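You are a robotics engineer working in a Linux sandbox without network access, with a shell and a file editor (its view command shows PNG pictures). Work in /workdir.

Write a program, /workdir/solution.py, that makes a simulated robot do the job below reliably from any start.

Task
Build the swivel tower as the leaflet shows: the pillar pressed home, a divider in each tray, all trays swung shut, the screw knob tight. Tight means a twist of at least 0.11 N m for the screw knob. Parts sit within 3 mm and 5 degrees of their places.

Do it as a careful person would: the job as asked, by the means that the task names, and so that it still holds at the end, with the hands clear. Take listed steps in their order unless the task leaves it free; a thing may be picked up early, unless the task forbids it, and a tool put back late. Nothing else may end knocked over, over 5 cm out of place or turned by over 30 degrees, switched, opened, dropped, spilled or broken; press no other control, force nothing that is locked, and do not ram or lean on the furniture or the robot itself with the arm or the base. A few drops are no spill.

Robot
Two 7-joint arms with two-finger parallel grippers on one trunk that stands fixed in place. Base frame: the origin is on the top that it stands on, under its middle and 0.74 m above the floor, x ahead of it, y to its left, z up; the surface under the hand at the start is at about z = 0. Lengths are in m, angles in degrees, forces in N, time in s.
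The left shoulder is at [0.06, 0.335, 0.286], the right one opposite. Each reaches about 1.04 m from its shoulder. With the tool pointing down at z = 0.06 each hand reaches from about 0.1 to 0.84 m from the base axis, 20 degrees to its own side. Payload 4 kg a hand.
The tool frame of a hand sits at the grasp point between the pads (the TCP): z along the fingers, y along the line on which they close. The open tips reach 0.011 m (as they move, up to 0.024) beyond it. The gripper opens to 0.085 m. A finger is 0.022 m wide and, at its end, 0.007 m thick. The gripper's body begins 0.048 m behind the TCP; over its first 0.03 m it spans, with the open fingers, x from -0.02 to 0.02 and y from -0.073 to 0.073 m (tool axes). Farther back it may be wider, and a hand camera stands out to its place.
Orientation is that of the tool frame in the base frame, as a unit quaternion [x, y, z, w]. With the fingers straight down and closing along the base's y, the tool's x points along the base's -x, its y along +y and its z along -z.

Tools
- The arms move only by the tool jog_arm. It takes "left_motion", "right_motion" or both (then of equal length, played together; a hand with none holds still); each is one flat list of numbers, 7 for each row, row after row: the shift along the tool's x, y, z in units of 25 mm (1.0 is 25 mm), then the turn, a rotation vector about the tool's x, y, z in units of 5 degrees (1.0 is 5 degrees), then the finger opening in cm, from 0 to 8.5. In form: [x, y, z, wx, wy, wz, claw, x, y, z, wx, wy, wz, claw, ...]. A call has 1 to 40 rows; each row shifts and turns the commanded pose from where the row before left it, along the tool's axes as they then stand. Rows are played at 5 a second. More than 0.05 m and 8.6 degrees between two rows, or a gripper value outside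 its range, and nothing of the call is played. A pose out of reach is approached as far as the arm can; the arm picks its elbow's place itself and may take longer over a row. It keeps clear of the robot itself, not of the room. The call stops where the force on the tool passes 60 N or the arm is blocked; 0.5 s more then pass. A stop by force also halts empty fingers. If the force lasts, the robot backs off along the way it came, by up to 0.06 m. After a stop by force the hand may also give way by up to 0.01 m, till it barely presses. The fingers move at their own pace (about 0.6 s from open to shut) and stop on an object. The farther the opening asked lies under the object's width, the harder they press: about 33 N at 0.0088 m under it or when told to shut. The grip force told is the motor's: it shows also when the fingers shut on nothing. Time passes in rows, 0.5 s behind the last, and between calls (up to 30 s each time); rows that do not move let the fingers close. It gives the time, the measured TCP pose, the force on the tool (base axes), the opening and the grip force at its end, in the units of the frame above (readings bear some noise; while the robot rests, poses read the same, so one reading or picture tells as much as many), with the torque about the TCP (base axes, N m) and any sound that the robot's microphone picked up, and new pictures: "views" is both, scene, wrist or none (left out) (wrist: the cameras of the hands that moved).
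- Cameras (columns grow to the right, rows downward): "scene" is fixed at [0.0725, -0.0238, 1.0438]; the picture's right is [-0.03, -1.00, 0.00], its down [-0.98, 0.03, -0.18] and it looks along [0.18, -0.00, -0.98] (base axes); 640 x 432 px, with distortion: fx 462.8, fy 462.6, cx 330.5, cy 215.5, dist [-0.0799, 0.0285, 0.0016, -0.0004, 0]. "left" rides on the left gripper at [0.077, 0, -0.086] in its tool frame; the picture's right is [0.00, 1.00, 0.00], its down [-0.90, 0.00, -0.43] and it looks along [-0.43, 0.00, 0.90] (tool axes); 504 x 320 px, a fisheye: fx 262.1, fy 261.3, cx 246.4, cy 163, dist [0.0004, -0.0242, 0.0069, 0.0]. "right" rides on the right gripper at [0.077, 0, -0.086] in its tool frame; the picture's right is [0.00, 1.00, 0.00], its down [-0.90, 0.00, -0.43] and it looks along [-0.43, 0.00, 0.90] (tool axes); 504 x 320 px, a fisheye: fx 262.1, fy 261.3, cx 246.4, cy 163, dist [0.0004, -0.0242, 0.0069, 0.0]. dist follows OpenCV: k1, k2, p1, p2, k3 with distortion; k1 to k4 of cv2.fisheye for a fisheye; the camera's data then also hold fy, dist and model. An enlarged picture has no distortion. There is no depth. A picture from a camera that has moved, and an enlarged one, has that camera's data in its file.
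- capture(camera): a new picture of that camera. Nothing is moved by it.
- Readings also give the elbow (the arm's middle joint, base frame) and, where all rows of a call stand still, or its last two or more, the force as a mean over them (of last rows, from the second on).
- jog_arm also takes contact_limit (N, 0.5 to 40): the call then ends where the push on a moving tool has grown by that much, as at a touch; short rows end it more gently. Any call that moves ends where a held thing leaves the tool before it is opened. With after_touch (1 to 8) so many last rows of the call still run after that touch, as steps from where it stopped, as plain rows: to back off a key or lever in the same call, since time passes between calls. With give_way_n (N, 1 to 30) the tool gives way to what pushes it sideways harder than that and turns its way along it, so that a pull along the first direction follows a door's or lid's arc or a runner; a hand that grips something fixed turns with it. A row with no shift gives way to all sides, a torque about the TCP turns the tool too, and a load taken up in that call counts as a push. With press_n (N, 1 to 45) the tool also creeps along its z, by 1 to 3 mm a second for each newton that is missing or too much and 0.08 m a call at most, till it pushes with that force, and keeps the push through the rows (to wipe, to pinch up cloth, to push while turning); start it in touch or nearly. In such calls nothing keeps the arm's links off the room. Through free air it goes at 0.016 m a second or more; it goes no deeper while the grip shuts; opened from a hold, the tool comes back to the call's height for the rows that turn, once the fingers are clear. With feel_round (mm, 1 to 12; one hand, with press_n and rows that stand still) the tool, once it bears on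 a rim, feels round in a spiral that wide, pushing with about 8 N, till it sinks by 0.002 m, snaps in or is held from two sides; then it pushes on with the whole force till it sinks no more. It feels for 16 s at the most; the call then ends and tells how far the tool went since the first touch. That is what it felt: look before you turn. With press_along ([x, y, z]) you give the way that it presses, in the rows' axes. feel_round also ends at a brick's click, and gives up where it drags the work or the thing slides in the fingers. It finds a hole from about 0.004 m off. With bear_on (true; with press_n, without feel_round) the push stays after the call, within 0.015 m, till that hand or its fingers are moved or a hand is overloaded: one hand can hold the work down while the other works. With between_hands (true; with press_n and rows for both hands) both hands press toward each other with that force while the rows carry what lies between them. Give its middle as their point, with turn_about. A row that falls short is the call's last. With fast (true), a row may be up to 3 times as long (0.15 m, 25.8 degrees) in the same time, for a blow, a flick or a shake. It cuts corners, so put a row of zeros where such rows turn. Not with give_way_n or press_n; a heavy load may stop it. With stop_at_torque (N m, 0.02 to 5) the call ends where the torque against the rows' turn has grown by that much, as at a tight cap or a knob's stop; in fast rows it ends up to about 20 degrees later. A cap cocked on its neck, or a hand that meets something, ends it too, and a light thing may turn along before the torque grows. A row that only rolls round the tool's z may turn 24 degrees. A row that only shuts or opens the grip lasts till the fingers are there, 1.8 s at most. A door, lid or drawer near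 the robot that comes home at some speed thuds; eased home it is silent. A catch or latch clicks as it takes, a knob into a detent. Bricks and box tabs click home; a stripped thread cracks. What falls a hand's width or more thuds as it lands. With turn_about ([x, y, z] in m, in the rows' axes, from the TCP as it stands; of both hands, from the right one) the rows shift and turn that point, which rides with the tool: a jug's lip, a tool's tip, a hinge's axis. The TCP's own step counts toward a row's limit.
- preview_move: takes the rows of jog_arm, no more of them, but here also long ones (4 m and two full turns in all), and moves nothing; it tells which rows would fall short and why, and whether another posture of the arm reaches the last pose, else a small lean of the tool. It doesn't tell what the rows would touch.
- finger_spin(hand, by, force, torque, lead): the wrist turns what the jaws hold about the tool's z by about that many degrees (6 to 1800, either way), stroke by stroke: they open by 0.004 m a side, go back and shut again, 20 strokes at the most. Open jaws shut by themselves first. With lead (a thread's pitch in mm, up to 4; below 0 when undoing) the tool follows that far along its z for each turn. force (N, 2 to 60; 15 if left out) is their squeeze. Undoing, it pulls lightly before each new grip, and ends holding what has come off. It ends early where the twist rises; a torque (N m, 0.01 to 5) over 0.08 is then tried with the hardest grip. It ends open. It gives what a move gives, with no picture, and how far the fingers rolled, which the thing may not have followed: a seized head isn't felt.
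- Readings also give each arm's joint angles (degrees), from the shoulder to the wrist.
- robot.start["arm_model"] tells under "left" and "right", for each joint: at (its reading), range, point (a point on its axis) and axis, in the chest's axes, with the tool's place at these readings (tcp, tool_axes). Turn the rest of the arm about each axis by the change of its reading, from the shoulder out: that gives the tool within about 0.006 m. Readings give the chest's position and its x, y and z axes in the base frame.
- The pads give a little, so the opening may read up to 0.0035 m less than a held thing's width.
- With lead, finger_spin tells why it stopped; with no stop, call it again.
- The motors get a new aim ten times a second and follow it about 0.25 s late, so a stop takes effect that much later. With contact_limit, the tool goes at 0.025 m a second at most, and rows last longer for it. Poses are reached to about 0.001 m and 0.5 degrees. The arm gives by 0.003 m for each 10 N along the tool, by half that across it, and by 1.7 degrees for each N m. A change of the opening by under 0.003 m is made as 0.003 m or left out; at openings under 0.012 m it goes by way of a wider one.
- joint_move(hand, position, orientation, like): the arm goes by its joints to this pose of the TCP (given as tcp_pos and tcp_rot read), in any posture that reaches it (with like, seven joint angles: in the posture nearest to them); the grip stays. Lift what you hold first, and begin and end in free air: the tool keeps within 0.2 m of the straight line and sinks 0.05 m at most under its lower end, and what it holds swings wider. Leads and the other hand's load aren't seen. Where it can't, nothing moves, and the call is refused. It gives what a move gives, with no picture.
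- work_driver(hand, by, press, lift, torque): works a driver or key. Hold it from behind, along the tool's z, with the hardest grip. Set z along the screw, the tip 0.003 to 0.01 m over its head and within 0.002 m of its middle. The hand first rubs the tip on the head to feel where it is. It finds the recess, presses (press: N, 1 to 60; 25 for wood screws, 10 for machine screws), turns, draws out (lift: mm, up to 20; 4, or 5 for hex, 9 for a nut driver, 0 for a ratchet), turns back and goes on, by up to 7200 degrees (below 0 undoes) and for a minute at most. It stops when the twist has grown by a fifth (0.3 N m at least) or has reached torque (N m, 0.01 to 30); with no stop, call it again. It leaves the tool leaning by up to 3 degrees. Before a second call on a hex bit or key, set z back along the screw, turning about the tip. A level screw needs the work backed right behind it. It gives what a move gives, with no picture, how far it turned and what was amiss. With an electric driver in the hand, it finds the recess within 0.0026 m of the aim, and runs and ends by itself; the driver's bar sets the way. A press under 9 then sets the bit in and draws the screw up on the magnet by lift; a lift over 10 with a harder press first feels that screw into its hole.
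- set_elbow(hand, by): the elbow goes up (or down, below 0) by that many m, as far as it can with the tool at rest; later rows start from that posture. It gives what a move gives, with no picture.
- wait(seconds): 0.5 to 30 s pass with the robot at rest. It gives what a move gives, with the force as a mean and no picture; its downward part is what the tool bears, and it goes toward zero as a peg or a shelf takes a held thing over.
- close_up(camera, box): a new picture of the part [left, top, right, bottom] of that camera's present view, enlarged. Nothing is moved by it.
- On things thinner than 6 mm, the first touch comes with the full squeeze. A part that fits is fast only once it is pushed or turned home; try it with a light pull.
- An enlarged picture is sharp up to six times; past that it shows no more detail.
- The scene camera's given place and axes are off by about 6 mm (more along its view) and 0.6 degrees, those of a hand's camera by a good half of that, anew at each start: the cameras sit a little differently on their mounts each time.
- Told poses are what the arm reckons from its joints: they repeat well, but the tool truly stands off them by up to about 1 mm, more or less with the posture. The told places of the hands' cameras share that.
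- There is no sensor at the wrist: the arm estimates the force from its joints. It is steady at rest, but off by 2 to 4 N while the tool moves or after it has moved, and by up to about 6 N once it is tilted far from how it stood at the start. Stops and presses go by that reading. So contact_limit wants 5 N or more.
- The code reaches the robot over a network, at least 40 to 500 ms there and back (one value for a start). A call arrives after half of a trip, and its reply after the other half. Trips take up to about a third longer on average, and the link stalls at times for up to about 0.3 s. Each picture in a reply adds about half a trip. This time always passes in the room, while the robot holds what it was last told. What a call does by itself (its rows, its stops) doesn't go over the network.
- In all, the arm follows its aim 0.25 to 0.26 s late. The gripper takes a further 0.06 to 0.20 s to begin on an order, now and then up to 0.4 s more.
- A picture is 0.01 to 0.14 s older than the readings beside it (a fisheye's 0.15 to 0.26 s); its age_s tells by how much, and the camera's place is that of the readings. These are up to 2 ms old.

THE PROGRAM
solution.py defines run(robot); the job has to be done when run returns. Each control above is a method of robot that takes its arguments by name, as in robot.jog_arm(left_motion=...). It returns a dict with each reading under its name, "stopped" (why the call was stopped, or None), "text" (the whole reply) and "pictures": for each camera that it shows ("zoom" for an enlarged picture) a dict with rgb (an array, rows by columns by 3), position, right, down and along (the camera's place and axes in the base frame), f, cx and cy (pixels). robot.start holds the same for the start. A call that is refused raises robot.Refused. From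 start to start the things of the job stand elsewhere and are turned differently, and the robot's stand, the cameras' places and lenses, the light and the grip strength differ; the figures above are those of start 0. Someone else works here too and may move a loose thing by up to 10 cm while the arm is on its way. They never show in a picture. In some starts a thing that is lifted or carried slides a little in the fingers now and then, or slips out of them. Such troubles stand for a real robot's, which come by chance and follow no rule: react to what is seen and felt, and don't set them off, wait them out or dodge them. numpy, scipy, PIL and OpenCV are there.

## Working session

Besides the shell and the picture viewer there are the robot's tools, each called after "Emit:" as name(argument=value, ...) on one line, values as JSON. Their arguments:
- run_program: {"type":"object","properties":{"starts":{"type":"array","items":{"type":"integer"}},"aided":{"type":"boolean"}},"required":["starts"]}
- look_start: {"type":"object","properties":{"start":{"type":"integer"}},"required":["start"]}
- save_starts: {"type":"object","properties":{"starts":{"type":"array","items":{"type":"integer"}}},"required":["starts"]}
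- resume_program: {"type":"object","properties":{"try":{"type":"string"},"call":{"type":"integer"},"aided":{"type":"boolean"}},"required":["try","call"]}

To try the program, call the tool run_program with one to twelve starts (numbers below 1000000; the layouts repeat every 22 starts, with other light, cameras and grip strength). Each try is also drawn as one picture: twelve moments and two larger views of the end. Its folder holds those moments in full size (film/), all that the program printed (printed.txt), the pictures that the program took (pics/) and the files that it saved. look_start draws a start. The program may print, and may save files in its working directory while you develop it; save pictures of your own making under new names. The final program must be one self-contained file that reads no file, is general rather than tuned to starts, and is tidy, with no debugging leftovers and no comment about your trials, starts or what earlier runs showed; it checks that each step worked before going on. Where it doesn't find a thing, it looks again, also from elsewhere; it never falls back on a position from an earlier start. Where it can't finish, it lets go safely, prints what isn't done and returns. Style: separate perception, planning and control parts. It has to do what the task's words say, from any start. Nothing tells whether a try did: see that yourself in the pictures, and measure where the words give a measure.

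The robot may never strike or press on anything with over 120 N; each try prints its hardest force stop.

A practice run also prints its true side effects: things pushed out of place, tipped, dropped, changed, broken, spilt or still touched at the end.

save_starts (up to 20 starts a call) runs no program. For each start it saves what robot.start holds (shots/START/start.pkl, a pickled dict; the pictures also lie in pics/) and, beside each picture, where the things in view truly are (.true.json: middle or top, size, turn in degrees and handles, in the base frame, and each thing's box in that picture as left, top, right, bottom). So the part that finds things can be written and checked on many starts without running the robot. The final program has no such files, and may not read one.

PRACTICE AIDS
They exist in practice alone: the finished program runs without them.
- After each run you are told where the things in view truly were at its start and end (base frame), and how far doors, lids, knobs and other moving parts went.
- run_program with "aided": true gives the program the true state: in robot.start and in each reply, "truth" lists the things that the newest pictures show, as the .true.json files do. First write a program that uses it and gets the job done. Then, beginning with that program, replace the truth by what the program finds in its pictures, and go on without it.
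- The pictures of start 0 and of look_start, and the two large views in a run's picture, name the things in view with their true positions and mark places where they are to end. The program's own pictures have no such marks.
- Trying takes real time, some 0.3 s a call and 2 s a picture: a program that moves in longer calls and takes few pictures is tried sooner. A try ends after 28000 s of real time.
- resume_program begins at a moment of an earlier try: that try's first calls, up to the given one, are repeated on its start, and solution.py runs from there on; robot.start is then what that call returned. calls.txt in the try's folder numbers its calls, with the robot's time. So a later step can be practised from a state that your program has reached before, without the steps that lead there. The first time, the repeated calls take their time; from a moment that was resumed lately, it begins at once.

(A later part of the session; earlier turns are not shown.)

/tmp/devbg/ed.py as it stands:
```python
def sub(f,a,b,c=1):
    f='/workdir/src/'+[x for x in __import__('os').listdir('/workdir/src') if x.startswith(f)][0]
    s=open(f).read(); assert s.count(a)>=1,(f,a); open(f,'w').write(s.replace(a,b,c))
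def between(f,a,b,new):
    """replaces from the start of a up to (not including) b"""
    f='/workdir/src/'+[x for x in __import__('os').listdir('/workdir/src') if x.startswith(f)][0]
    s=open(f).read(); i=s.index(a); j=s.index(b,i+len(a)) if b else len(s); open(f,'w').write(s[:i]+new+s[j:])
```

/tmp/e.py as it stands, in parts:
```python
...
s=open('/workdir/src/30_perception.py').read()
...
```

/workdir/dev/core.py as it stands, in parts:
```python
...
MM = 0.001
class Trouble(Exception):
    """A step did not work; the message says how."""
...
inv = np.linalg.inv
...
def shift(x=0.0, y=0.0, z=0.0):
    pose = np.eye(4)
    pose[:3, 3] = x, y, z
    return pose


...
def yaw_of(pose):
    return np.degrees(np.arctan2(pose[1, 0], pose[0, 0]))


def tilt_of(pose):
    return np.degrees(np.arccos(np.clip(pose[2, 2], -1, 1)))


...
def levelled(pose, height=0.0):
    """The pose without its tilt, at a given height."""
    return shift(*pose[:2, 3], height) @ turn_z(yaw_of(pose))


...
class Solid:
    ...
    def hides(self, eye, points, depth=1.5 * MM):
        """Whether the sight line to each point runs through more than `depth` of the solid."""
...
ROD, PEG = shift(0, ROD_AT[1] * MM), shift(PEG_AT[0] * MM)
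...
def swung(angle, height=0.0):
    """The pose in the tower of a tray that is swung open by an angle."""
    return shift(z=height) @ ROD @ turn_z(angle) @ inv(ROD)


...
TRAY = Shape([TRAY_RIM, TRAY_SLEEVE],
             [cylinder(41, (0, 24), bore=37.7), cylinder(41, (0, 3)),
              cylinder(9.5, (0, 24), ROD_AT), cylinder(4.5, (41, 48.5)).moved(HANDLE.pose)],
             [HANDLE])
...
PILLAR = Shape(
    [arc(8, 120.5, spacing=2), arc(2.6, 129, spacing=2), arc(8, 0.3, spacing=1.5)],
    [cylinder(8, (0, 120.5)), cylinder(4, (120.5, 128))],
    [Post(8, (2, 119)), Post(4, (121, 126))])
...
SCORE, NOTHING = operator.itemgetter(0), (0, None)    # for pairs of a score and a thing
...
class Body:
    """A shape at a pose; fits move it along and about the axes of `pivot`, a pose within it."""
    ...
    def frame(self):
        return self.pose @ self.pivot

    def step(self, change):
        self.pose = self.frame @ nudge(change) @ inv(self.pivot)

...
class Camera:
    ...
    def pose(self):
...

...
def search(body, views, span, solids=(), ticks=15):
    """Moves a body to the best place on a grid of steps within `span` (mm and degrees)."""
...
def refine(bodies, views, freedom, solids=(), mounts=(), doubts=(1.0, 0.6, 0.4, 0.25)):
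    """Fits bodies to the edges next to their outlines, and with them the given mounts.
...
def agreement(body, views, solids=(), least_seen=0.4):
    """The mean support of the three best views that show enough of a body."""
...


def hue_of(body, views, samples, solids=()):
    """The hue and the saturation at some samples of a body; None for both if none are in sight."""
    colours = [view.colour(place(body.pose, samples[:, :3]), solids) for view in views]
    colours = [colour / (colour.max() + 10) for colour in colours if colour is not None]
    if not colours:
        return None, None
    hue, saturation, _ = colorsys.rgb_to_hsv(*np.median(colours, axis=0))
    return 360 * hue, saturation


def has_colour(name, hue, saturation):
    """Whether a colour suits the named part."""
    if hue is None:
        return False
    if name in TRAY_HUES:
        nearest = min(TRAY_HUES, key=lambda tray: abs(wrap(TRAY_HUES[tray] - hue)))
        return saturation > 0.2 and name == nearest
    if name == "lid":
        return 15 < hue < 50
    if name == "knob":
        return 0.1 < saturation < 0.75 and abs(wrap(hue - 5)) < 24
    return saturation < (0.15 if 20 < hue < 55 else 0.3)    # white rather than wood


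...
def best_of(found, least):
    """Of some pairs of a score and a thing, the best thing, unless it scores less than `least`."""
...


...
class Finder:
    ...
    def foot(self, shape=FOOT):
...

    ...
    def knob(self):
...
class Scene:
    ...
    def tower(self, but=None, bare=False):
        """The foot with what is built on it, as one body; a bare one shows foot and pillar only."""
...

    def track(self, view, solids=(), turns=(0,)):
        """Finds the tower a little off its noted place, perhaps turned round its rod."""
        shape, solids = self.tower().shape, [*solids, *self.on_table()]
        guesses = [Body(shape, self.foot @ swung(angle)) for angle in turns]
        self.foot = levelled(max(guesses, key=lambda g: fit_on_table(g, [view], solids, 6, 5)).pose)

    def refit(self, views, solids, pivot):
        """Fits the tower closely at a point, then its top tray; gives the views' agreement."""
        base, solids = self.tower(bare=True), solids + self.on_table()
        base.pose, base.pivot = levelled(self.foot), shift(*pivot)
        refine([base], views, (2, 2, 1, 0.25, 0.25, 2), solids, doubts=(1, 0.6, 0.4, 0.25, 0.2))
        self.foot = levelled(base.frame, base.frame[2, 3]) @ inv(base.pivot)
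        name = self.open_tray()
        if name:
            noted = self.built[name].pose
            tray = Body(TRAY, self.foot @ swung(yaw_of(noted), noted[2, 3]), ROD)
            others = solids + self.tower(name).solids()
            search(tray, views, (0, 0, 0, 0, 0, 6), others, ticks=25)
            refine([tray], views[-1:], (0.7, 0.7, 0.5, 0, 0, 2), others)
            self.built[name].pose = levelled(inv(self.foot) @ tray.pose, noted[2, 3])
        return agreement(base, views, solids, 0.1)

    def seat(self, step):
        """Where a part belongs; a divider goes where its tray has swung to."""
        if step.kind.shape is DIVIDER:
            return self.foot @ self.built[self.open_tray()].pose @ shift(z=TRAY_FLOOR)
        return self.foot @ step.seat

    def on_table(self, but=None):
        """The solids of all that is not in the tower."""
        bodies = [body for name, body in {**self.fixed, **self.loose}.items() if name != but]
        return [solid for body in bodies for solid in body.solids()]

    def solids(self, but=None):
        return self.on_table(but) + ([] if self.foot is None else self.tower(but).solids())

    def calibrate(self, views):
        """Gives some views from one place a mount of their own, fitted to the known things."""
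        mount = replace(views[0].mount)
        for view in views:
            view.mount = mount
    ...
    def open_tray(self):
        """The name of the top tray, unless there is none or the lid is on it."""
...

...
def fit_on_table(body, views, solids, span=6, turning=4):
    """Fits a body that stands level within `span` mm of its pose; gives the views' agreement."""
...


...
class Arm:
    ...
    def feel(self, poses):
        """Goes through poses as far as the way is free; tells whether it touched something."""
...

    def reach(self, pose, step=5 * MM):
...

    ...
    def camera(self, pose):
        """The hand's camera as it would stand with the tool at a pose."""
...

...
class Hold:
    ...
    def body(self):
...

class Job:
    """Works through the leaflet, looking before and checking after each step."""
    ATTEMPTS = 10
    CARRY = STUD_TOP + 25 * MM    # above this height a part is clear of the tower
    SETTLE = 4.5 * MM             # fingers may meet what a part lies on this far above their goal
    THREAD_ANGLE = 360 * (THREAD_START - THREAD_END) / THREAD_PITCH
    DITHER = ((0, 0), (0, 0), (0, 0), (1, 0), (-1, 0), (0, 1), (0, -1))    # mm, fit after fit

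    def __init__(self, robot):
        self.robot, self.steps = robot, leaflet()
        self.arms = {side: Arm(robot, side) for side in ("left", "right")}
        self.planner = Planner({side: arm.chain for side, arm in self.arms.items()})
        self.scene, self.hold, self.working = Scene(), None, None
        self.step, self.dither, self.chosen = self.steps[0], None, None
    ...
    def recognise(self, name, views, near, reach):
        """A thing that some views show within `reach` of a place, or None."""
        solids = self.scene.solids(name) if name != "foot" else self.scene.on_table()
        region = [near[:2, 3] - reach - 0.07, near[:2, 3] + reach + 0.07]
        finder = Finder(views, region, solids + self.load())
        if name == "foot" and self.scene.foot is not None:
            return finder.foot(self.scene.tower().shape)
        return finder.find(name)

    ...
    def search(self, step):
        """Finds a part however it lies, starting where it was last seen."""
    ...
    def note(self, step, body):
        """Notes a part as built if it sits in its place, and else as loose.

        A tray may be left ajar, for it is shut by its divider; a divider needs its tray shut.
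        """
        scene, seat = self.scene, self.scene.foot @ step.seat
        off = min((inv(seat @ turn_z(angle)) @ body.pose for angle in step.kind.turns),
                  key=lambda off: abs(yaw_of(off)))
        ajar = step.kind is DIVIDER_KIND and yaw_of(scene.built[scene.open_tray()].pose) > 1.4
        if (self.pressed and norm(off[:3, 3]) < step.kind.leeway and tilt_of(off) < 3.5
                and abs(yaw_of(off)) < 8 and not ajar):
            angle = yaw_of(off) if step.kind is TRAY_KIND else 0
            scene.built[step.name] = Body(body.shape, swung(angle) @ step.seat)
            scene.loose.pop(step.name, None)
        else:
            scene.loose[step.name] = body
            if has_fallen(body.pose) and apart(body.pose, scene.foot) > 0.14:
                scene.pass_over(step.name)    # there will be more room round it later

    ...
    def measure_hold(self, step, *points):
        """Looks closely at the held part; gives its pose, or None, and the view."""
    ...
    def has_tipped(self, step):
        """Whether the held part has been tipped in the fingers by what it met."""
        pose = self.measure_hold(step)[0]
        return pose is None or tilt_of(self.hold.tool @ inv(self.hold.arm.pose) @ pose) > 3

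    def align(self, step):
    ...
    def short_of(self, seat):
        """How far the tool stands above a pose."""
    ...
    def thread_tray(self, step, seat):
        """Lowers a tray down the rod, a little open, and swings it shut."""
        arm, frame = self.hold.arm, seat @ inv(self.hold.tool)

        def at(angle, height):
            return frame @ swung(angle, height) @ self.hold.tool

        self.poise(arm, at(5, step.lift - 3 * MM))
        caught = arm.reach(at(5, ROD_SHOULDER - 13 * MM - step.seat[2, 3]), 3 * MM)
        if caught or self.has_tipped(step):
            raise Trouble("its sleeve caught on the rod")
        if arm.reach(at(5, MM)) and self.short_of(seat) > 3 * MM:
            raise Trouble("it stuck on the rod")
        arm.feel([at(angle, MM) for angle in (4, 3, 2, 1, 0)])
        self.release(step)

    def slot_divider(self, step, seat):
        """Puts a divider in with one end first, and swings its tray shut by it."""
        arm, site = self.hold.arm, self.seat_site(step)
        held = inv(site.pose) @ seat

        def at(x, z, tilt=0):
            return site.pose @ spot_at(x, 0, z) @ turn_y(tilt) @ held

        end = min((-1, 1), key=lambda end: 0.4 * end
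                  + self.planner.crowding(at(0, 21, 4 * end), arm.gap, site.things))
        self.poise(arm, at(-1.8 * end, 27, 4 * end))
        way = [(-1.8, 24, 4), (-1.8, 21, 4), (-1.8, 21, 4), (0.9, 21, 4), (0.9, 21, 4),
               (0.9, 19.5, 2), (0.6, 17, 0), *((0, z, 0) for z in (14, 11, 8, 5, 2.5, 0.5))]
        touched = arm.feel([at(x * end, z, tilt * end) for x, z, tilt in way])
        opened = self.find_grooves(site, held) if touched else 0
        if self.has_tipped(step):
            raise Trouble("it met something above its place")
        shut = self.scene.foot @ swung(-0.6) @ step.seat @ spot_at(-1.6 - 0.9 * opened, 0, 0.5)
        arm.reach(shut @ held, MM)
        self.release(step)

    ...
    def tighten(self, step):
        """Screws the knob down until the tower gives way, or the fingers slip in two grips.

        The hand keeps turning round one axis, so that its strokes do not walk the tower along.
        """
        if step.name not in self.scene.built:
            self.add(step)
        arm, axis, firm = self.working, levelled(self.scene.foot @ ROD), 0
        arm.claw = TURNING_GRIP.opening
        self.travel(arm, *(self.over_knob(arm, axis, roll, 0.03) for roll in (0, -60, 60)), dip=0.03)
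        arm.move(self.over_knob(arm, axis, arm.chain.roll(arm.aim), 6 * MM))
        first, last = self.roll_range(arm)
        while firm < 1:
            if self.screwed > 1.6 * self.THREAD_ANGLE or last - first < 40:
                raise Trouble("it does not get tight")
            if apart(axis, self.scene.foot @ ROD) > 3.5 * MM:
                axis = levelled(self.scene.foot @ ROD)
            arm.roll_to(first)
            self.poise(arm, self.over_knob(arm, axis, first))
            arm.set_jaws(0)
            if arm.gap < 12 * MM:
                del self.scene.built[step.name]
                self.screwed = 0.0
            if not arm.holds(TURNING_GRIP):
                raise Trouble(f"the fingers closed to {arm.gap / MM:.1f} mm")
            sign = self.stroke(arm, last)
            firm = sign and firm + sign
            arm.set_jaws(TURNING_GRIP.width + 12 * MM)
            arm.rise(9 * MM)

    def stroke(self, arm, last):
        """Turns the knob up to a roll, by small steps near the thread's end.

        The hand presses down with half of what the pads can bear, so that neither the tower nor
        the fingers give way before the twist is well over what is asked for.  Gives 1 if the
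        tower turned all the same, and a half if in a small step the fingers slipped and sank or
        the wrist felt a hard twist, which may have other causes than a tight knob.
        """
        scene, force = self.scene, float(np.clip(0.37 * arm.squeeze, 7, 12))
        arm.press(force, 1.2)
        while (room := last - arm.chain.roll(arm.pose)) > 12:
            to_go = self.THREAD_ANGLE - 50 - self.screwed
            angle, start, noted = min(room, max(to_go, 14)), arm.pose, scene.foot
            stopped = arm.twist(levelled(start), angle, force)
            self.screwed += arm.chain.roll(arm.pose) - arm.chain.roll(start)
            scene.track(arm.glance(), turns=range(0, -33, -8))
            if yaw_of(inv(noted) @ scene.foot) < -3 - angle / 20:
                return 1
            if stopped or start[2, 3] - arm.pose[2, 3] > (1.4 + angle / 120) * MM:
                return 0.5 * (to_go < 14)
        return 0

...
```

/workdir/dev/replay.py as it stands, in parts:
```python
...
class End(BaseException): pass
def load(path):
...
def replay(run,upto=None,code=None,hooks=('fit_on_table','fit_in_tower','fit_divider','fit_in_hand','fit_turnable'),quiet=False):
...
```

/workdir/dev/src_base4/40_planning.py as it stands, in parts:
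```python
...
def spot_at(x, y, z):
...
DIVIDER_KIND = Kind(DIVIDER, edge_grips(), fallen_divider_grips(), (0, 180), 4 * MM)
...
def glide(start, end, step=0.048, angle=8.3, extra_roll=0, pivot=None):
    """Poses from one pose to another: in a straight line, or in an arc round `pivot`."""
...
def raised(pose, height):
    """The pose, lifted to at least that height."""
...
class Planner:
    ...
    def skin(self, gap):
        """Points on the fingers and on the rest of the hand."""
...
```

```bash
cd /workdir/dev; export OMP_NUM_THREADS=1; mkdir -p data/hand; cat > mkhand.py <<'E'
"""mkhand.py RUN...: saves every in-hand look at a divider"""
from replay import *; import replay as R
mod=R.module
def module(path):
    m=mod(path); f=m.Job.measure_hold
    def mh(s,step,*pts):
        h=s.hold; before=h.body.pose.copy(); r=f(s,step,*pts)
        if h.shape is m.DIVIDER:
            v=r[1]; out.append(dict(run=run,n=s.robot.n,caller=sys._getframe(1).f_code.co_name,pic=dict(v.picture,rgb=cv2.imencode('.png',v.picture['rgb'])[1]),mount=v.mount.error.copy(),tool=h.arm.pose.copy(),gap=h.arm.gap,
              grip=h.grip.pose,width=h.grip.width,fitting=h.grip in step.kind.grips,before=before,after=r[0],failures=h.failures,foot=s.scene.foot,
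              solids=[(x.pose,x.half,x.round,x.bore) for x in s.scene.tower().solids()]))
        return r
    m.Job.measure_hold=mh
    ll=m.Job.lower_lid
    def stop(*a): raise End('lid')
    m.Job.lower_lid=stop
    return m
R.module=module
for run in sys.argv[1:]:
    out=[]
    replay(run,None,hooks=(),quiet=True); pickle.dump(out,open(f'data/hand/{run}.pkl','wb')); print(run,len(out),flush=True)
E
nohup python3 mkhand.py $(ls ../runs | grep '^034') $(ls ../runs | grep '^029' | head -6) > /tmp/h1.txt 2>&1 &
nohup python3 mkhand.py $(ls ../runs | grep '^031') $(ls ../runs | grep '^029' | tail -6) > /tmp/h2.txt 2>&1 &
sed -n 330,560p ../src/40_planning.py
```

```text
    def __add__(self, later):
        return Route(self.legs + later.legs, later.joints, np.vstack([self.balls, later.balls]))


@dataclass
class Site:
    """Where a part is taken or put, what stands round it, and from how far above it is reached."""
    pose: np.ndarray
    things: list
    above: float
    crowding: dict = field(default_factory=dict)    # by the tool's pose
    visits: dict = field(default_factory=dict)      # by arm and grip


@dataclass
class Transfer:
    """A way to carry a part: which arm holds it how, and the pose that it is put to."""
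    side: str
    grip: Grip
    target: np.ndarray
    cost: float
    balls: np.ndarray = None


def opposite(side):
    return "left" if side == "right" else "right"


def way_out(pose):
    """The steepest direction in which a part slides out between the pads."""
    return unit(np.array([0, 0, 1]) - pose[2, 1] * pose[:3, 1])


def robot_solids(chains):
    """The fixed parts of the robot: the arms' bases and the camera pole."""
    solids = [cylinder(55, (0, 80)), box((-110, 75), (-30, 30), (0, 125)),
              cylinder(20, (0, 1000)).moved(shift(0.02) @ turn_y(-13))]
    for chain in chains.values():
        solids += [cylinder(50, (0, 200)).moved(chain.base),
                   cylinder(72, (200, 350)).moved(chain.base)]
    return solids


def bench_solids(bench, board):
    """What surrounds the work place, in the frame of the pillar's stand with the rack at -y.

    The leaflet leans behind stand and rack, and is given more room if it was not seen.  A
    neighbour's things and leaflet lie beyond the rack, and walls close the bench at the back
    and at its other end, where one more leaflet leans.
    """
    def leaning(pose, span):
        return box((-5, 150), span, (0, 305)).moved(pose @ turn_y(27))

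    solids = [leaning(BOARD_AT, (-830, -390)), box((-230, 60), (-700, -290), (0, 80)),
              cylinder(24, (0, 46), (-80, 345)), box((-250, 250), (430, 800), (0, 40)),
              box((290, 400), (-1500, 1500), (0, 2000)), box((-1000, 400), (800, 900), (0, 2000)),
              box((-1050, -600), (600, 800), (0, 270))]
    own = leaning(levelled(board.pose), (-216, 216)) if board else leaning(bench @ BOARD_AT, (-240, 260))
    return [own, *(solid.moved(bench) for solid in solids)]


def lookouts(near, spacing):
    """Places to search from, the nearest first: a grid over the bench, and one in its gaps."""
    steps = [step for step in itertools.product(range(-16, 17), repeat=2) if sum(step) % 2 == 0]
    steps.sort(key=lambda step: norm(step) + 3 * (step[0] % 2))
    spots = near[:2, 3] + np.array(steps) * spacing / 2
    return [shift(x, y) for x, y in spots if 0.03 < x < 0.7 and abs(y) < 0.8]


class Planner:
    """Chooses arms, grips and routes that keep clear of everything known."""
    HOVER, HEADROOM, STANDOFF = 0.06, 0.21, 0.08
    TABLE = box((-2000, 2000), (-2000, 2000), (-100, 0))

    def __init__(self, chains):
        self.chains, self.robot, self.bench = chains, robot_solids(chains), []
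        self.place, self.skins = shift(), {}
        self.shunned = []    # tool poses at which taking the present part has failed
        self.blamed = []     # the arm that was to carry it, for each try that failed
        self.neighbour = {side: cylinder(60, (200, 720)).moved(chains[opposite(side)].base)
                          for side in chains}

    def set_bench(self, pose, board):
        self.place, self.bench = pose, bench_solids(pose, board)

    def vantage(self, spot):
        """The point from which a hand looks down on a place, well off where the wall may be."""
        farthest = self.place[1, 3] + 0.65 if self.bench else 0.3
        return np.clip(spot[:3, 3], (0.22, -0.8, 0.32), (0.44, farthest, 0.32))

    def skin(self, gap):
        """Points on the fingers and on the rest of the hand."""
        if gap not in self.skins:
            self.skins[gap] = [np.vstack([solid.surface(spacing) for solid in solids(gap)])
                               for solids, spacing in ((finger_solids, 7 * MM),
                                                       (hand_solids, 12 * MM))]
        return self.skins[gap]

    def crowding(self, pose, gap, things):
        """How near the hand comes to things at a pose: 0 is free, inf is too near."""
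        fingers, hand = (place(pose, points) for points in self.skin(gap))
        balls = place(pose, HAND_BALLS[:, :3])

        def near(solids):
            return [s for s in solids if (s.distance(balls) - HAND_BALLS[:, 3]).min() < 0.045]

        things, fixed = near(things), near(self.robot + self.bench)
        spare = min(clearance(fingers, [*things, self.TABLE]) * 4 - 6 * MM,
                    clearance(hand, things) - 4 * MM, hand[:, 2].min() - 0.015,
                    clearance(np.vstack([fingers, hand]), fixed) - 8 * MM)
        return np.inf if spare < 0 else 1.5 * max(1 - spare / 0.012, 0) ** 2

    def sweep(self, side, poses, elbows):
        """The balls that an arm sweeps, or None if it would meet the bench or the other arm."""
        balls = self.chains[side].balls(poses, np.array(elbows))
        links = balls[:-len(HAND_BALLS) * len(poses)]
        hit = any((solid.distance(links[:, :3]) < links[:, 3]).any() for solid in self.bench)
        hit |= (self.neighbour[side].distance(balls[:, :3]) < balls[:, 3] + 0.005).any()
        return None if hit else balls

    def trace(self, side, joints, poses):
        """The route along given poses, or None if the arm cannot follow them."""
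        if not poses:
            return Route([], joints, np.empty((0, 4)))
        followed = self.chains[side].follow(joints, poses)
        balls = self.sweep(side, poses, followed[1]) if followed else None
        return None if balls is None else Route([(poses, None)], followed[0], balls)

    def route(self, side, joints, start, end, things, load=(), dip=0.0, fussy=False):
        """A route up, across and down, from whose end the tool can sink by `dip` and rise again.

        `load` holds points of a carried part in the tool frame.  A fussy route must leave the
        arm in a good posture.
        """
        body = np.vstack([HAND_BALLS, *(np.r_[point, 0] for point in load)])
        fixed = [*self.bench, *self.robot, self.TABLE]

        def gaps(poses, solids):
            centres = np.stack([place(pose, body[:, :3]) for pose in poses])
            return np.array([(solid.distance(centres) - body[:, 3]).min() for solid in solids])

        allowed = gaps([start, end], fixed) - 4 * MM

        def clear(poses, margin):
            least = np.r_[np.minimum(allowed, margin), [margin] * len(things)]
            return (gaps(poses, fixed + things) > least).all()

        low = shift(z=-dip) @ end
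        onward = climb(end, low) + climb(low, raised(end, self.HEADROOM if dip else 0))
        glides, spare = itertools.tee(self.glides(side, joints, start, end, clear))
        easy = (route for route in glides if self.chains[side].is_easy(route.joints))
        swings, high = self.swings(side, joints, start, end, clear), raised(end, self.HEADROOM)
        both = (first + then for first in self.glides(side, joints, start, high, clear)
                for then in self.swings(side, first.joints, high, end, clear))
        routes = itertools.chain(easy, swings, both, () if fussy else spare)
        return next((route for route in routes if self.trace(side, route.joints, onward)), None)

    def glides(self, side, joints, start, end, clear):
        """The lowest clear routes in rows: a straight one, and one round the shoulder."""
        chain = self.chains[side]
        roll = 360 * round((chain.roll(end) - chain.roll(start) - yaw_of(inv(start) @ end)) / 360)
        for pivot in (None, chain.shoulder[:2]):
            for height in np.arange(min(start[2, 3], end[2, 3]), 0.45, 0.02):
                up, over = raised(start, height), raised(end, height)
                if clear([up, *glide(up, over, 0.02, 12, roll, pivot)], 0.015):
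                    poses = (climb(start, up) + glide(up, over, extra_roll=roll, pivot=pivot)
                             + climb(over, end))
                    route = self.trace(side, joints, poses)
                    if route:
                        yield route
                    break

    def swings(self, side, joints, start, end, clear):
        """Clear routes that cross over by the joints, into the posture with the elbow up."""
        chain = self.chains[side]
        heights = np.arange(min(start[2, 3], end[2, 3]), 0.45, 0.03)
        for swivel in (0, 35, -35):
            for height in heights[heights > 0.11]:
                up, over = raised(start, height), raised(end, height)
                goal = chain.natural(over, swivel)
                if goal is None or any(abs(goal - other).max() < 0.3 for other in chain.refused):
                    continue
                first = self.trace(side, joints, climb(start, up))
                last = first and self.trace(side, goal, climb(over, end))
                if not last:
                    continue
                poses, _, elbows = zip(*map(chain.forward, np.linspace(first.joints, goal, 24)))
                balls, path = self.sweep(side, poses, elbows), np.array(poses)[:, :3, 3]
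                if (balls is not None and balls[:, 2].min() > 0.08 and clear(poses, 0.035)
                        and cdist(path, np.linspace(path[0], path[-1])).min(1).max() < 0.18
                        and path[:, 2].min() > height - 0.04):
                    yield first + Route([(over, goal)], goal, balls) + last
                    break

    def berths(self, side, start):
        """Poses at which an idle hand can wait, each with the room that its arm then takes."""
        chain, outward = self.chains[side], 1 if side == "left" else -1
        roll = np.clip(chain.roll(start), -120, 120)
        for out, angle in itertools.product((0.38, 0.5, 0.28), range(-20, 121, 20)):
            pose = chain.upright(place(chain.base @ turn_z(outward * angle), (out, 0, 0.32)), roll)
            if clearance(place(pose, HAND_BALLS[:, :3]), self.bench) > 0.07:
                yield pose, chain.balls([pose], chain.elbow(pose)[None])

    def can_yield(self, side, joints, pose, wanted):
        """Whether an idle arm is, or could be put, out of the room that is wanted."""
        chain = self.chains[side]
        now = chain.balls([pose], chain.forward(joints)[2][None])
        return any(ball_gap(balls, wanted) > 0.015
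                   for _, balls in itertools.chain([(pose, now)], self.berths(side, pose)))

    def parking(self, side, joints, start, things, wanted, taken):
        """A route out of the room that is `wanted`, which avoids the room that is `taken`."""
        chain = self.chains[side]
        berths = [(ball_gap(balls, wanted), pose) for pose, balls in self.berths(side, start)]
        route_to = functools.cache(lambda k: self.route(side, joints, start, berths[k][1], things))
        for margin, k in itertools.product((0.12, 0.06, 0.02, 0), range(len(berths))):
            gap, end = berths[k]
            route = gap > margin - 0.03 and route_to(k)
            there = route and chain.balls([end], chain.forward(route.joints)[2][None])
            if route and ball_gap(there, wanted) > margin and ball_gap(route.balls, taken) > -0.01:
                return route
        return None

    def roll_range(self, side, joints, pose, gap, things):
        """The least and the greatest roll that the tool can take on the spot, and their room."""
        chain, ends, balls = self.chains[side], [], [np.empty((0, 4))]
        for way in (-1, 1):
            at, roll = joints, chain.roll(pose)
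            while way * roll < 120:
                rolled = chain.upright(pose[:3, 3], roll + 8 * way)
```

```bash
cd /workdir/dev; export OMP_NUM_THREADS=1; cat > e1.py <<'E'
from ed import *
between('30','''    def refit(self, views, solids, pivot):''','''    def seat(self, step):''','''    def refit(self, views, solids, pivot):
        """Fits the tower closely at a point, then its top tray; tells whether the views agree."""
        base, solids = self.tower(bare=True), solids + self.on_table()
        base.pose, base.pivot = levelled(self.foot), shift(*pivot)
        refine([base], views, (2, 2, 1, 0.25, 0.25, 2), solids, doubts=(1, 0.6, 0.4, 0.25, 0.2))
        self.foot = levelled(base.frame, base.frame[2, 3]) @ inv(base.pivot)
        plain = agreement(base, views, solids, 0.1) > 0.42
        if plain and self.open_tray():
            self.fit_swing(self.open_tray(), views, solids)
        return plain

    def fit_swing(self, name, views, solids):
        """Finds how far the top tray stands open: about as noted, or else anywhere."""
        noted, solids = self.built[name].pose, solids + self.tower(name).solids()

        def fitted(angle):
            tray = Body(TRAY, self.foot @ swung(angle, noted[2, 3]), ROD)
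            search(tray, views, (0, 0, 0, 0, 0, 6), solids, ticks=25)
            refine([tray], views[-1:], (0.7, 0.7, 0.5, 0, 0, 2), solids)
            return agreement(tray, views, solids, 0.1), tray.pose

        pose = (best_of([fitted(yaw_of(noted))], 0.45)
                if True else None)

''')
E
grep -n "refit(" ../src/*.py; cat ed.py
```

```text
../src/30_perception.py:676:    def refit(self, views, solids, pivot):
../src/60_job.py:435:            if scene.refit([view], [], (0, 0, 0.05)) > 0.42:
../src/60_job.py:459:        scene.refit([overview, view], [], (*step.seat[:2, 3], step.entry))
../src/60_job.py:584:            scene.refit([view], body.solids(), step.seat[:3, 3])
def sub(f,a,b,c=1):
    f='/workdir/src/'+[x for x in __import__('os').listdir('/workdir/src') if x.startswith(f)][0]
    s=open(f).read(); assert s.count(a)>=1,(f,a); open(f,'w').write(s.replace(a,b,c))
def between(f,a,b,new):
    """replaces from the start of a up to (not including) b"""
    f='/workdir/src/'+[x for x in __import__('os').listdir('/workdir/src') if x.startswith(f)][0]
    s=open(f).read(); i=s.index(a); j=s.index(b,i+len(a)) if b else len(s); open(f,'w').write(s[:i]+new+s[j:])
```

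```bash
cd /workdir/dev; export OMP_NUM_THREADS=1; cat > e1.py <<'E'
from ed import *
between('30','''    def track(self, view''','''    def seat(self, step):''','''    def track(self, view, solids=(), turns=(0,)):
        """Finds the tower a little off its noted place, perhaps turned round its rod."""
        shape, solids = self.tower().shape, [*solids, *self.on_table()]

        def fitted(angle, span=6):
            body = Body(shape, self.foot @ swung(angle))
            return fit_on_table(body, [view], solids, span, 5), body.pose

        score, pose = max(map(fitted, turns), key=SCORE)
        if score < 0.5:
            score, pose = max((score + 0.1, pose), fitted(0, 20), key=SCORE)
        self.foot = levelled(pose)

    def refit(self, views, solids, pivot):
        """Fits the tower closely at a point, then its top tray; tells whether the views agree."""
        base, solids = self.tower(bare=True), solids + self.on_table()
        base.pose, base.pivot = levelled(self.foot), shift(*pivot)
        refine([base], views, (2, 2, 1, 0.25, 0.25, 2), solids, doubts=(1, 0.6, 0.4, 0.25, 0.2))
        self.foot = levelled(base.frame, base.frame[2, 3]) @ inv(base.pivot)
        plain = agreement(base, views, solids, 0.1) > 0.42
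        if plain and self.open_tray():
            self.fit_swing(self.open_tray(), views, solids)
        return plain

    def fit_swing(self, name, views, solids):
        """Finds how far the top tray stands open: about as noted, unless it shows elsewhere."""
        noted, solids = self.built[name].pose, solids + self.tower(name).solids()

        def fitted(angle):
            tray = Body(TRAY, self.foot @ swung(angle, noted[2, 3]), ROD)
            search(tray, views, (0, 0, 0, 0, 0, 6), solids, ticks=25)
            refine([tray], views[-1:], (0.7, 0.7, 0.5, 0, 0, 2), solids)
            return agreement(tray, views, solids, 0.2), tray.pose

        score, pose = fitted(yaw_of(noted))
        if score < 0.45:
            score, pose = max((0.6, pose), *map(fitted, range(3, 44, 10)), key=SCORE)
        self.built[name].pose = levelled(inv(self.foot) @ pose, noted[2, 3])

''')
sub('60','''            if scene.refit([view], [], (0, 0, 0.05)) > 0.42:''','''            if scene.refit([view], [], (0, 0, 0.05)):''')
sub('60','''            return finder.foot(self.scene.tower().shape)
''','''            return (finder.foot(self.scene.tower().shape)
                    or finder.foot(self.scene.tower(bare=True).shape))
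''')
sub('60','''        """Whether the held part has been tipped in the fingers by what it met."""
        pose = self.measure_hold(step)[0]
        return pose is None or tilt_of(self.hold.tool @ inv(self.hold.arm.pose) @ pose) > 3
''','''        """Whether the held part has been tipped by what it met, unless the pillar hides it."""
        hold, pillar = self.hold, Body(PILLAR, self.scene.foot @ self.steps[0].seat)
        eye, body = hold.arm.camera(hold.arm.pose).pose[:3, 3], hold.body
        if np.any([solid.hides(eye, body.skin()) for solid in pillar.solids()], 0).mean() > 0.3:
            return False
        pose = self.measure_hold(step)[0]
        return pose is None or tilt_of(inv(body.pose) @ pose) > 3
''')
sub('60','''        if arm.reach(at(5, MM)) and self.short_of(seat) > 3 * MM:
            raise Trouble("it stuck on the rod")
        arm.feel([at(angle, MM) for angle in (4, 3, 2, 1, 0)])
''','''        if arm.reach(at(5, self.SKIM)) and self.short_of(seat) > 2 * self.SKIM:
            raise Trouble("it stuck on the rod")
        arm.feel([*(at(angle, self.SKIM) for angle in (4, 3, 2, 1, 0, 0)), at(0, MM)])
''')
sub('60','''        shut = self.scene.foot @ swung(-0.6) @ step.seat @ spot_at(-1.6 - 0.9 * opened, 0, 0.5)
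        arm.reach(shut @ held, MM)
''','''        shut = self.scene.foot @ swung(-0.5) @ step.seat @ spot_at(-1.3 - 0.9 * opened, 0, 0) @ held
        up, over = (raised(pose, seat[2, 3] + self.SKIM) for pose in (arm.aim, shut))
        arm.feel([up, *glide(up, over, MM, 1), over, shift(z=0.5 * MM) @ shut])
''')
sub('60','''    THREAD_ANGLE =''','''    SKIM = 2.5 * MM               # a tray swings freely if the hand stays this far above its goal
    THREAD_ANGLE =''')
sub('60','''    ATTEMPTS = 10''','''    ATTEMPTS = 20''')
sub('60','''        A tray may be left ajar, for it is shut by its divider; a divider needs its tray shut.
''','''        A tray may be left ajar, for it is shut by its divider.  A divider needs its tray shut:
        closely at first, and after some failures as far as the task asks.
''')
sub('60','''        ajar = step.kind is DIVIDER_KIND and yaw_of(scene.built[scene.open_tray()].pose) > 1.4
''','''        ajar = (step.kind is DIVIDER_KIND and yaw_of(scene.built[scene.open_tray()].pose)
                > min(1.5 + 0.4 * len(self.planner.blamed), 2.7))
''')
E
PYTHONPATH=. python3 e1.py; cd ..; ./build.sh dev/rec.py; cat /tmp/h1.txt /tmp/h2.txt; sed -n 560,760p src/40_planning.py
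```

```text
031_start56 10
                rolled = chain.upright(pose[:3, 3], roll + 8 * way)
                route = self.crowding(rolled, gap, things) < np.inf and self.trace(side, at, [rolled])
                if not route:
                    break
                at, roll = route.joints, roll + 8 * way
                balls.append(route.balls)
            ends.append(roll)
        return *ends, np.vstack(balls)

    def picks(self, source, arms, grips):
        """All ways to take a part that are in reach and clear, the cheapest first."""
        picks = []
        for (side, (_, now)), grip in itertools.product(arms.items(), grips):
            chain, pose = self.chains[side], source.pose @ grip.pose
            if pose[2, 2] < -0.4:
                failed = sum(norm((pose - other)[:3, 3]) < 0.012
                             and abs(pose[:3, 1] @ other[:3, 1]) > 0.9 for other in self.shunned)
                cost = (grip.cost + 2 * failed + max(self.blamed.count(side) - 1, 0)
                        + self.effort(side, source, pose, grip.opening)
                        + abs(chain.roll(pose) - chain.roll(now)) / 600)
                picks += [Transfer(side, grip, None, cost)] * bool(cost < np.inf)
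        return sorted(picks, key=lambda pick: pick.cost)

    def choices(self, kind, source, target, picks):
        """The transfers that begin with some picks and end clear, the cheapest first."""
        choices = []
        for pick, angle in itertools.product(picks, kind.turns):
            chain, grip, part = self.chains[pick.side], pick.grip, target.pose @ turn_z(angle)
            cost = pick.cost + self.effort(pick.side, target, part @ grip.pose, grip.opening)
            if cost < np.inf:
                cost += abs(chain.roll(part @ grip.pose) - chain.roll(source.pose @ grip.pose)) / 600
                choices.append(Transfer(pick.side, grip, part, cost))
        return sorted(choices, key=lambda choice: choice.cost)

    def effort(self, side, site, pose, opening):
        """How hard it is for an arm to work at a pose: 0 is easy, inf is impossible."""
        chain = self.chains[side]
        strain, room = chain.strain(pose), self.neighbour[side].distance(chain.wrist(pose))
        if strain == np.inf or room < 0.06:
            return np.inf
        strain += max((0.16 - room) / 0.05, 0) ** 2
        key = tuple(np.rint(pose[:3].ravel() * 1000).astype(int))
        if key not in site.crowding:
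            site.crowding[key] = self.crowding(pose, opening, site.things)
        return strain + site.crowding[key]

    def visit(self, side, joints, start, site, low, load=()):
        """The route to a site, down to a pose there and up again, or None."""
        high = shift(z=site.above) @ low
        over = self.route(side, joints, start, high, site.things, load, site.above, True)
        dip = over and self.trace(side, over.joints, climb(high, low) + climb(low, high))
        return dip and over + dip

    def rehearse(self, kind, source, target, choice, arms):
        """Whether the arm can make a transfer from where it is; notes the room that it needs."""
        side, grip = choice.side, choice.grip
        if (side, grip) not in source.visits:
            source.visits[side, grip] = self.visit(side, *arms[side], source, source.pose @ grip.pose)
        route = source.visits[side, grip]
        if route and target:
            start = shift(z=source.above) @ source.pose @ grip.pose
            load = place(inv(grip.pose), kind.shape.skin())
            then = self.visit(side, route.joints, start, target, choice.target @ grip.pose, load)
            route = then and route + then
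        choice.balls, other = route and route.balls, opposite(side)
        return bool(route) and self.can_yield(other, *arms[other], route.balls)

    def transfer(self, kind, source, target, arms, picks):
        """The cheapest transfer that an arm can follow, or None; with no target, a mere pick."""
        tried = []
        for choice in self.choices(kind, source, target, picks) if target else picks:
            pick = source.pose @ choice.grip.pose
            alike = sum(side == choice.side and norm(pose - pick) < 0.3 for side, pose in tried)
            if alike < 2 and len(tried) < 16:
                if self.rehearse(kind, source, target, choice, arms):
                    return choice
                tried.append((choice.side, pick))
        return None

    def free_spots(self, shape, things):
        """A few places on the table with room for a part, as near to both arms as can be."""
        radius = norm(shape.skin()[:, :2], axis=1).max() / MM
        disc = np.vstack([arc((radius + 8) * share, 2, spacing=8) for share in (1, 0.7, 0.35)])

        def ease(spot):
            return sum(min(chain.strain(chain.upright(place(spot, (0, 0, 0.03)), 0)), 3)
                       for chain in self.chains.values())

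        def room(spot):
            return clearance(place(spot, disc[:, :3]), things + self.robot + self.bench)

        spots = [self.place @ shift(x, y) for x in np.arange(-0.39, -0.02, 0.03)
                 for y in np.arange(-0.23, 0.36, 0.03)]
        chosen = []
        for spot in sorted(spots, key=lambda spot: ease(spot) - 5 * min(room(spot), 0.04)):
            if len(chosen) < 6 and room(spot) > 0 and all(apart(spot, s) > 0.07 for s in chosen):
                chosen.append(spot)
        return chosen

    def stops(self, kind, things, target, arms):
        """Where a part may be stood on its way to a target, each with the cost of going on."""
        stops = []
        for spot in self.free_spots(kind.shape, things):
            for angle in (0,) if kind.turns == ANY_TURN else np.arange(4) * 90 / len(kind.turns):
                stop = Site(spot @ turn_z(angle), things, self.HOVER)
                onward = self.choices(kind, stop, target, self.picks(stop, arms, kind.grips))
                stops.append((onward[0].cost if onward else 100, stop))
        return sorted(stops, key=lambda stop: stop[0])

    def relay(self, kind, source, stops, arms, picks):
        """The cheapest transfer to one of some stops, and its cost with that of going on."""
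        ways = [(choice.cost + onward, stop) for onward, stop in stops
                for choice in self.choices(kind, source, stop, picks)[:1]]
        for cost, stop in sorted(ways, key=lambda way: way[0])[:8]:
            choice = self.transfer(kind, source, stop, arms, picks)
            if choice:
                return cost, choice
        return np.inf, None

    def landings(self, kind, side, grip, stops):
        """The poses at which an arm can stand a part that it holds, the best first."""
        costs = [(onward + self.effort(side, stop, pose @ grip.pose, grip.opening), pose)
                 for onward, stop in stops for pose in (stop.pose @ turn_z(a) for a in kind.turns)]
        return [pose for cost, pose in sorted(costs, key=lambda way: way[0]) if cost < 100]

    def layings(self, kind, side, grip, things):
        """The poses at which an arm that points straight down can lay down a part that it holds."""
        height = max(place(inv(grip.pose), kind.shape.skin())[:, 2].max(), finger_reach(grip.width))
        return [self.chains[side].upright(place(spot, (0, 0, height)), roll) @ inv(grip.pose)
                for spot in self.free_spots(kind.shape, things) for roll in (0, 90, -90)]

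    def can_share(self, first, second):
        """Whether two hands keep clear of each other in their grips on one part."""
        if first.pose[:3, 2] @ second.pose[:3, 2] > 0.55:
            return False
        for still, moving in ((first, second), (second, first)):
            solids = [solid.moved(inv(moving.pose) @ still.pose)
                      for solid in finger_solids(still.width) + hand_solids(still.width)]
            for gap, back in ((moving.width, 0), (moving.opening, 0), (moving.opening, 0.02)):
                if clearance(np.vstack(self.skin(gap)) - [0, 0, back], solids) < 4 * MM:
                    return False
        return True

    def takeovers(self, kind, side, held, stops):
        """Grips for the other arm on a held part: first those in which it can stand the part,
        then those from which it can hand it back in such a grip, then any that lean less."""
        grips = sorted(kind.grips + kind.spare, key=lambda grip: grip.cost + grip.lean / 100)

        @functools.cache
        def stands(side, grip):
            return grip.lean < 60 and any(
                onward < 100 and self.chains[side].strain(stop.pose @ turn_z(angle) @ grip.pose) < 2
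                for onward, stop in stops for angle in kind.turns[::2])

        def returns(grip):
            return any(stands(side, other) and self.can_share(grip, other) for other in grips[:150])

        for suits in (lambda grip: stands(opposite(side), grip), returns,
                      lambda grip: grip.lean < held.lean - 30):
            yield from (grip for grip in grips if self.can_share(held, grip) and suits(grip))

    def meetings(self, side, held, taken, things):
        """The poses of a part at which the other arm can take it over, each with its cost."""
        across = unit(held.pose[:3, 2] - taken.pose[:3, 2]) * (-1 if side == "left" else 1)
        frame = shift(*held.pose[:3, 3])
        frame[:3, :3] = Rotation.align_vectors([across], [[0, 1, 0]])[0].as_matrix()
        hands, found = ((side, held), (opposite(side), taken)), []
        middle = np.clip(self.place[1, 3], -0.3, 0.3)
        for roll, pitch in itertools.product(range(-45, 46, 15), range(0, 360, 20)):
            attitude = turn_x(roll) @ turn_y(pitch) @ inv(frame)
            if max((attitude @ grip.pose)[2, 2] for _, grip in hands) > 0.05:
                continue
            for x, y, yaw in itertools.product((0.26, 0.36), (0, middle / 2, middle), (0, 30, -30)):
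                pose = shift(x, y, 0.23) @ turn_z(yaw) @ attitude
                cost = sum(self.chains[arm].strain(pose @ grip.pose) for arm, grip in hands)
                found.append((cost + 3 * abs(y - middle) + abs(roll) / 90 + abs(yaw) / 90, pose))
        site = Site(shift(), things, 0)
        found = [(cost + sum(self.effort(arm, site, pose @ grip.pose, grip.opening)
                             for arm, grip in hands), pose)
                 for cost, pose in sorted(found, key=lambda way: way[0])[:12]]
        return [way for way in found if way[0] < 12]

    def handover(self, kind, side, held, stops, arms, things):
        """How the other arm can take over a held part, or None."""
        taker, ways = opposite(side), []
        for grip in itertools.islice(self.takeovers(kind, side, held, stops), 40):
            ways += [Transfer(taker, grip, pose, cost + grip.cost)
                     for cost, pose in self.meetings(side, held, grip, things)[:3]]
            if len(ways) > 15:
                break
        load = place(inv(held.pose), kind.shape.skin())
        for way in sorted(ways, key=lambda way: way.cost):
            giving, taking = way.target @ held.pose, way.target @ way.grip.pose
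            out, ready = (pose @ shift(z=-self.STANDOFF) for pose in (giving, taking))
            first = self.route(side, *arms[side], giving, things, load)
            held_out = hand_at(giving, held.width) + Body(kind.shape, way.target).solids()
            second = first and self.route(taker, *arms[taker], ready, things + held_out)
            if (second and self.trace(taker, second.joints, glide(ready, taking))
                    and self.trace(side, first.joints, glide(giving, out))):
                return way
        return None
```

```bash
cd /workdir/dev; export OMP_NUM_THREADS=1; cat kn.py | head -30; ps aux | grep mkhand | head -3; uptime
```

```text
"""kn.py RUN...: grip force and torque in the knob strokes"""
from replay import *
np.set_printoptions(precision=2,suppress=True,linewidth=200)
for run in sys.argv[1:]:
    L=load(f'/workdir/runs/{run}/log.pkl'); G=[];S=[];T=[];gap=[]
    for n,(name,kw,r) in enumerate(L):
        if name=='jog_arm' and kw.get('press_n')==12 and 'stop_at_torque' in kw and not isinstance(r,str):
            a='left' if 'left_motion' in kw else 'right'
            p=next(x[2] for x in L[n-1::-1] if isinstance(x[2],dict) and f'{a}_tcp_pos' in x[2])
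            G.append(r[f'{a}_grasp_force']); gap.append(r[f'{a}_finger_gap']); T.append(r[f'{a}_ft_torque'][2]); S.append((p[f'{a}_tcp_pos'][2]-r[f'{a}_tcp_pos'][2])*1000)
    if G: print(run,a[0],'grip',round(np.median(G),1),'gap',round(1000*np.median(gap),1),'sunk',np.round(S[:7],1),'Tz',np.array(T[-8:]))
agent    13493  0.0  0.0   4320  2688 ?        S    18:37   0:00 grep mkhand
 18:37:04 up 16:05,  0 users,  load average: 1.92, 1.11, 1.03
```

```bash
cd /workdir/dev; export OMP_NUM_THREADS=1; cat > kn2.py <<'E'
"""kn2.py RUN...: the last knob strokes: angle, sink, torque before/after"""
from replay import *
from scipy.spatial.transform import Rotation as Ro
for run in sys.argv[1:]:
    L=load(f'/workdir/runs/{run}/log.pkl'); out=[]; tot=0; new=''
    for n,(name,kw,r) in enumerate(L):
        if name=='jog_arm' and 'press_n' in kw and 'stop_at_torque' not in kw: new='|'
        if name=='jog_arm' and 'stop_at_torque' in kw and not isinstance(r,str):
            a='left' if 'left_motion' in kw else 'right'
            p=next(x[2] for x in L[n-1::-1] if isinstance(x[2],dict) and f'{a}_tcp_pos' in x[2])
            ang=np.degrees((Ro.from_quat(p[f'{a}_tcp_rot']).inv()*Ro.from_quat(r[f'{a}_tcp_rot'])).as_rotvec()[2])%360; ang-=360*(ang>340); tot+=ang
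            out.append(f"{new}{tot:.0f}:s{(p[f'{a}_tcp_pos'][2]-r[f'{a}_tcp_pos'][2])*1000:.1f} z{r[f'{a}_tcp_pos'][2]*1000:.1f} T{r[f'{a}_ft_torque'][2]:.2f}{'!' if r['stopped'] else ''}"); new=''; g=r[f'{a}_grasp_force']; F=kw['press_n']
    if out: print(run,f'grip {g:.0f} F {F:.0f}','  '.join(out[-9:]))
E
python3 kn2.py $(ls ../runs | grep '^034')
```

```text
034_start74 grip 38 F 12 |1935:s1.1 z174.1 T-0.08  |2107:s0.8 z173.5 T-0.10  2121:s0.1 z173.4 T-0.08  2135:s0.1 z173.3 T-0.13  2149:s0.1 z173.2 T-0.15  2163:s0.1 z173.1 T0.05  2177:s0.1 z173.0 T0.05  |2190:s0.4 z173.5 T-0.07!  |2203:s1.8 z173.2 T0.24
034_start75 grip 34 F 12 |1931:s1.4 z173.8 T0.09  |2109:s0.8 z173.6 T-0.12  2123:s0.1 z173.5 T-0.14  2137:s0.2 z173.3 T-0.02  2151:s0.2 z173.1 T0.01  2165:s0.0 z173.1 T0.10  2178:s0.2 z172.9 T0.23  |2191:s1.3 z173.9 T0.17  2205:s0.7 z173.2 T0.43
034_start76 grip 35 F 12 2152:s0.2 z172.1 T0.10  2166:s0.1 z172.0 T0.11  |2180:s0.1 z173.5 T0.09  2194:s0.2 z173.3 T0.06  2208:s0.0 z173.3 T0.25  2222:s0.3 z173.0 T0.25  2235:s0.5 z172.5 T0.60  2250:s2.7 z169.8 T0.29  |2263:s1.8 z172.0 T0.24!
034_start77 grip 33 F 12 |1684:s2.3 z174.1 T-0.07  |1932:s2.8 z173.5 T-0.05  |2114:s0.9 z172.5 T0.06  2128:s0.1 z172.4 T-0.03  2142:s0.2 z172.2 T-0.02  2156:s0.1 z172.1 T-0.02  2170:s0.2 z171.9 T-0.08  |2184:s0.1 z174.0 T-0.03!  |2197:s2.1 z172.1 T0.11
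034_start78 grip 43 F 12 |1932:s2.1 z172.9 T0.00  |2114:s1.5 z172.9 T-0.04  2128:s0.1 z172.8 T-0.14  2142:s0.4 z172.4 T-0.01  2157:s0.0 z172.4 T-0.03  2170:s0.1 z172.3 T-0.07  |2184:s0.1 z174.1 T0.03  2198:s0.0 z174.1 T0.17  2212:s0.6 z173.5 T0.42
034_start79 grip 29 F 11 |1687:s1.1 z175.3 T-0.05  |1935:s0.8 z174.3 T0.12  |2112:s0.9 z173.5 T0.09  2126:s0.0 z173.5 T0.07  2139:s0.1 z173.4 T0.18  2153:s0.0 z173.4 T0.27  2167:s0.5 z172.9 T0.26  2181:s1.9 z171.0 T0.16  |2195:s1.8 z172.9 T-0.01
034_start81 grip 27 F 10 2151:s0.3 z173.1 T0.06  2165:s0.1 z173.0 T0.22  2179:s0.2 z172.8 T0.16  2193:s1.2 z171.6 T0.14  2207:s1.3 z170.3 T0.25  2220:s0.3 z170.0 T0.32  2235:s1.5 z168.5 T0.38  2249:s2.3 z166.2 T0.22  |2263:s1.4 z172.7 T0.34
034_start82 grip 28 F 10 2120:s0.0 z171.9 T0.06  2134:s0.1 z171.8 T0.00  2148:s0.1 z171.7 T0.06  2162:s0.1 z171.6 T-0.04  2177:s-0.1 z171.7 T-0.01  |2190:s0.2 z173.8 T0.12  2204:s0.3 z173.5 T0.20  2218:s1.7 z171.8 T0.21  |2231:s1.8 z172.2 T0.07
034_start83 grip 41 F 12 |1429:s1.4 z176.0 T-0.01  |1677:s0.9 z175.4 T-0.08  |1925:s0.9 z174.0 T-0.19  |2109:s0.9 z173.9 T-0.12  2123:s0.1 z173.8 T-0.12  2137:s0.0 z173.8 T-0.15  2151:s0.4 z173.4 T0.02  2165:s0.2 z173.2 T0.24  |2170:s0.3 z173.5 T-0.10!
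034_start84 grip 45 F 12 |1877:s1.0 z174.9 T0.01  |2108:s1.3 z173.5 T-0.03  |2122:s0.1 z174.1 T-0.08  2136:s0.0 z174.1 T0.10  2149:s0.1 z174.0 T0.19  2163:s0.5 z173.5 T0.23  2178:s1.9 z171.6 T0.02  |2191:s1.5 z172.3 T0.29  2205:s0.7 z171.6 T0.46
034_start85 grip 37 F 12 2140:s0.1 z172.6 T0.14  2154:s0.0 z172.6 T0.16  2168:s0.1 z172.5 T-0.06  |2181:s0.1 z173.4 T0.00  2195:s0.2 z173.2 T0.06  2209:s0.2 z173.0 T0.09  2223:s1.5 z171.5 T0.43  2237:s2.3 z169.2 T0.03  |2251:s2.4 z172.0 T0.04
```

```bash
cd /workdir/dev; export OMP_NUM_THREADS=1; cat > e1.py <<'E'
from ed import *
sub('60','''or the fingers slip in two grips.''','''or the fingers slip in three grips.''')
sub('60','''        while firm < 1:''','''        while firm < 3:''')
sub('60','''        the fingers give way before the twist is well over what is asked for.  Gives 1 if the
        tower turned all the same, and a half if in a small step the fingers slipped and sank or
        the wrist felt a hard twist, which may have other causes than a tight knob.
''','''        the fingers give way before the twist is well over what is asked for.  Gives 3 if the
        tower turned all the same, and 1 if in a small step the fingers slipped and sank or the
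        wrist felt a hard twist, which may have other causes than a tight knob.
''')
sub('60','''                return 1
''','''                return 3
''')
sub('60','''                return 0.5 * (to_go < 14)''','''                return int(to_go < 14)''')
E
PYTHONPATH=. python3 e1.py; sleep 500; cat /tmp/h1.txt /tmp/h2.txt
```

```text
034_start74 13
034_start75 12
034_start76 10
034_start77 12
034_start78 10
034_start79 10
034_start80 7
034_start81 10
034_start82 12
034_start83 13
031_start56 10
031_start58 13
031_start59 10
031_start61 10
031_start66 10
031_start67 10
031_start68 10
031_start69 10
031_start70 11
031_start71 10
031_start72 10
031_start73 10
029_start50 10
```

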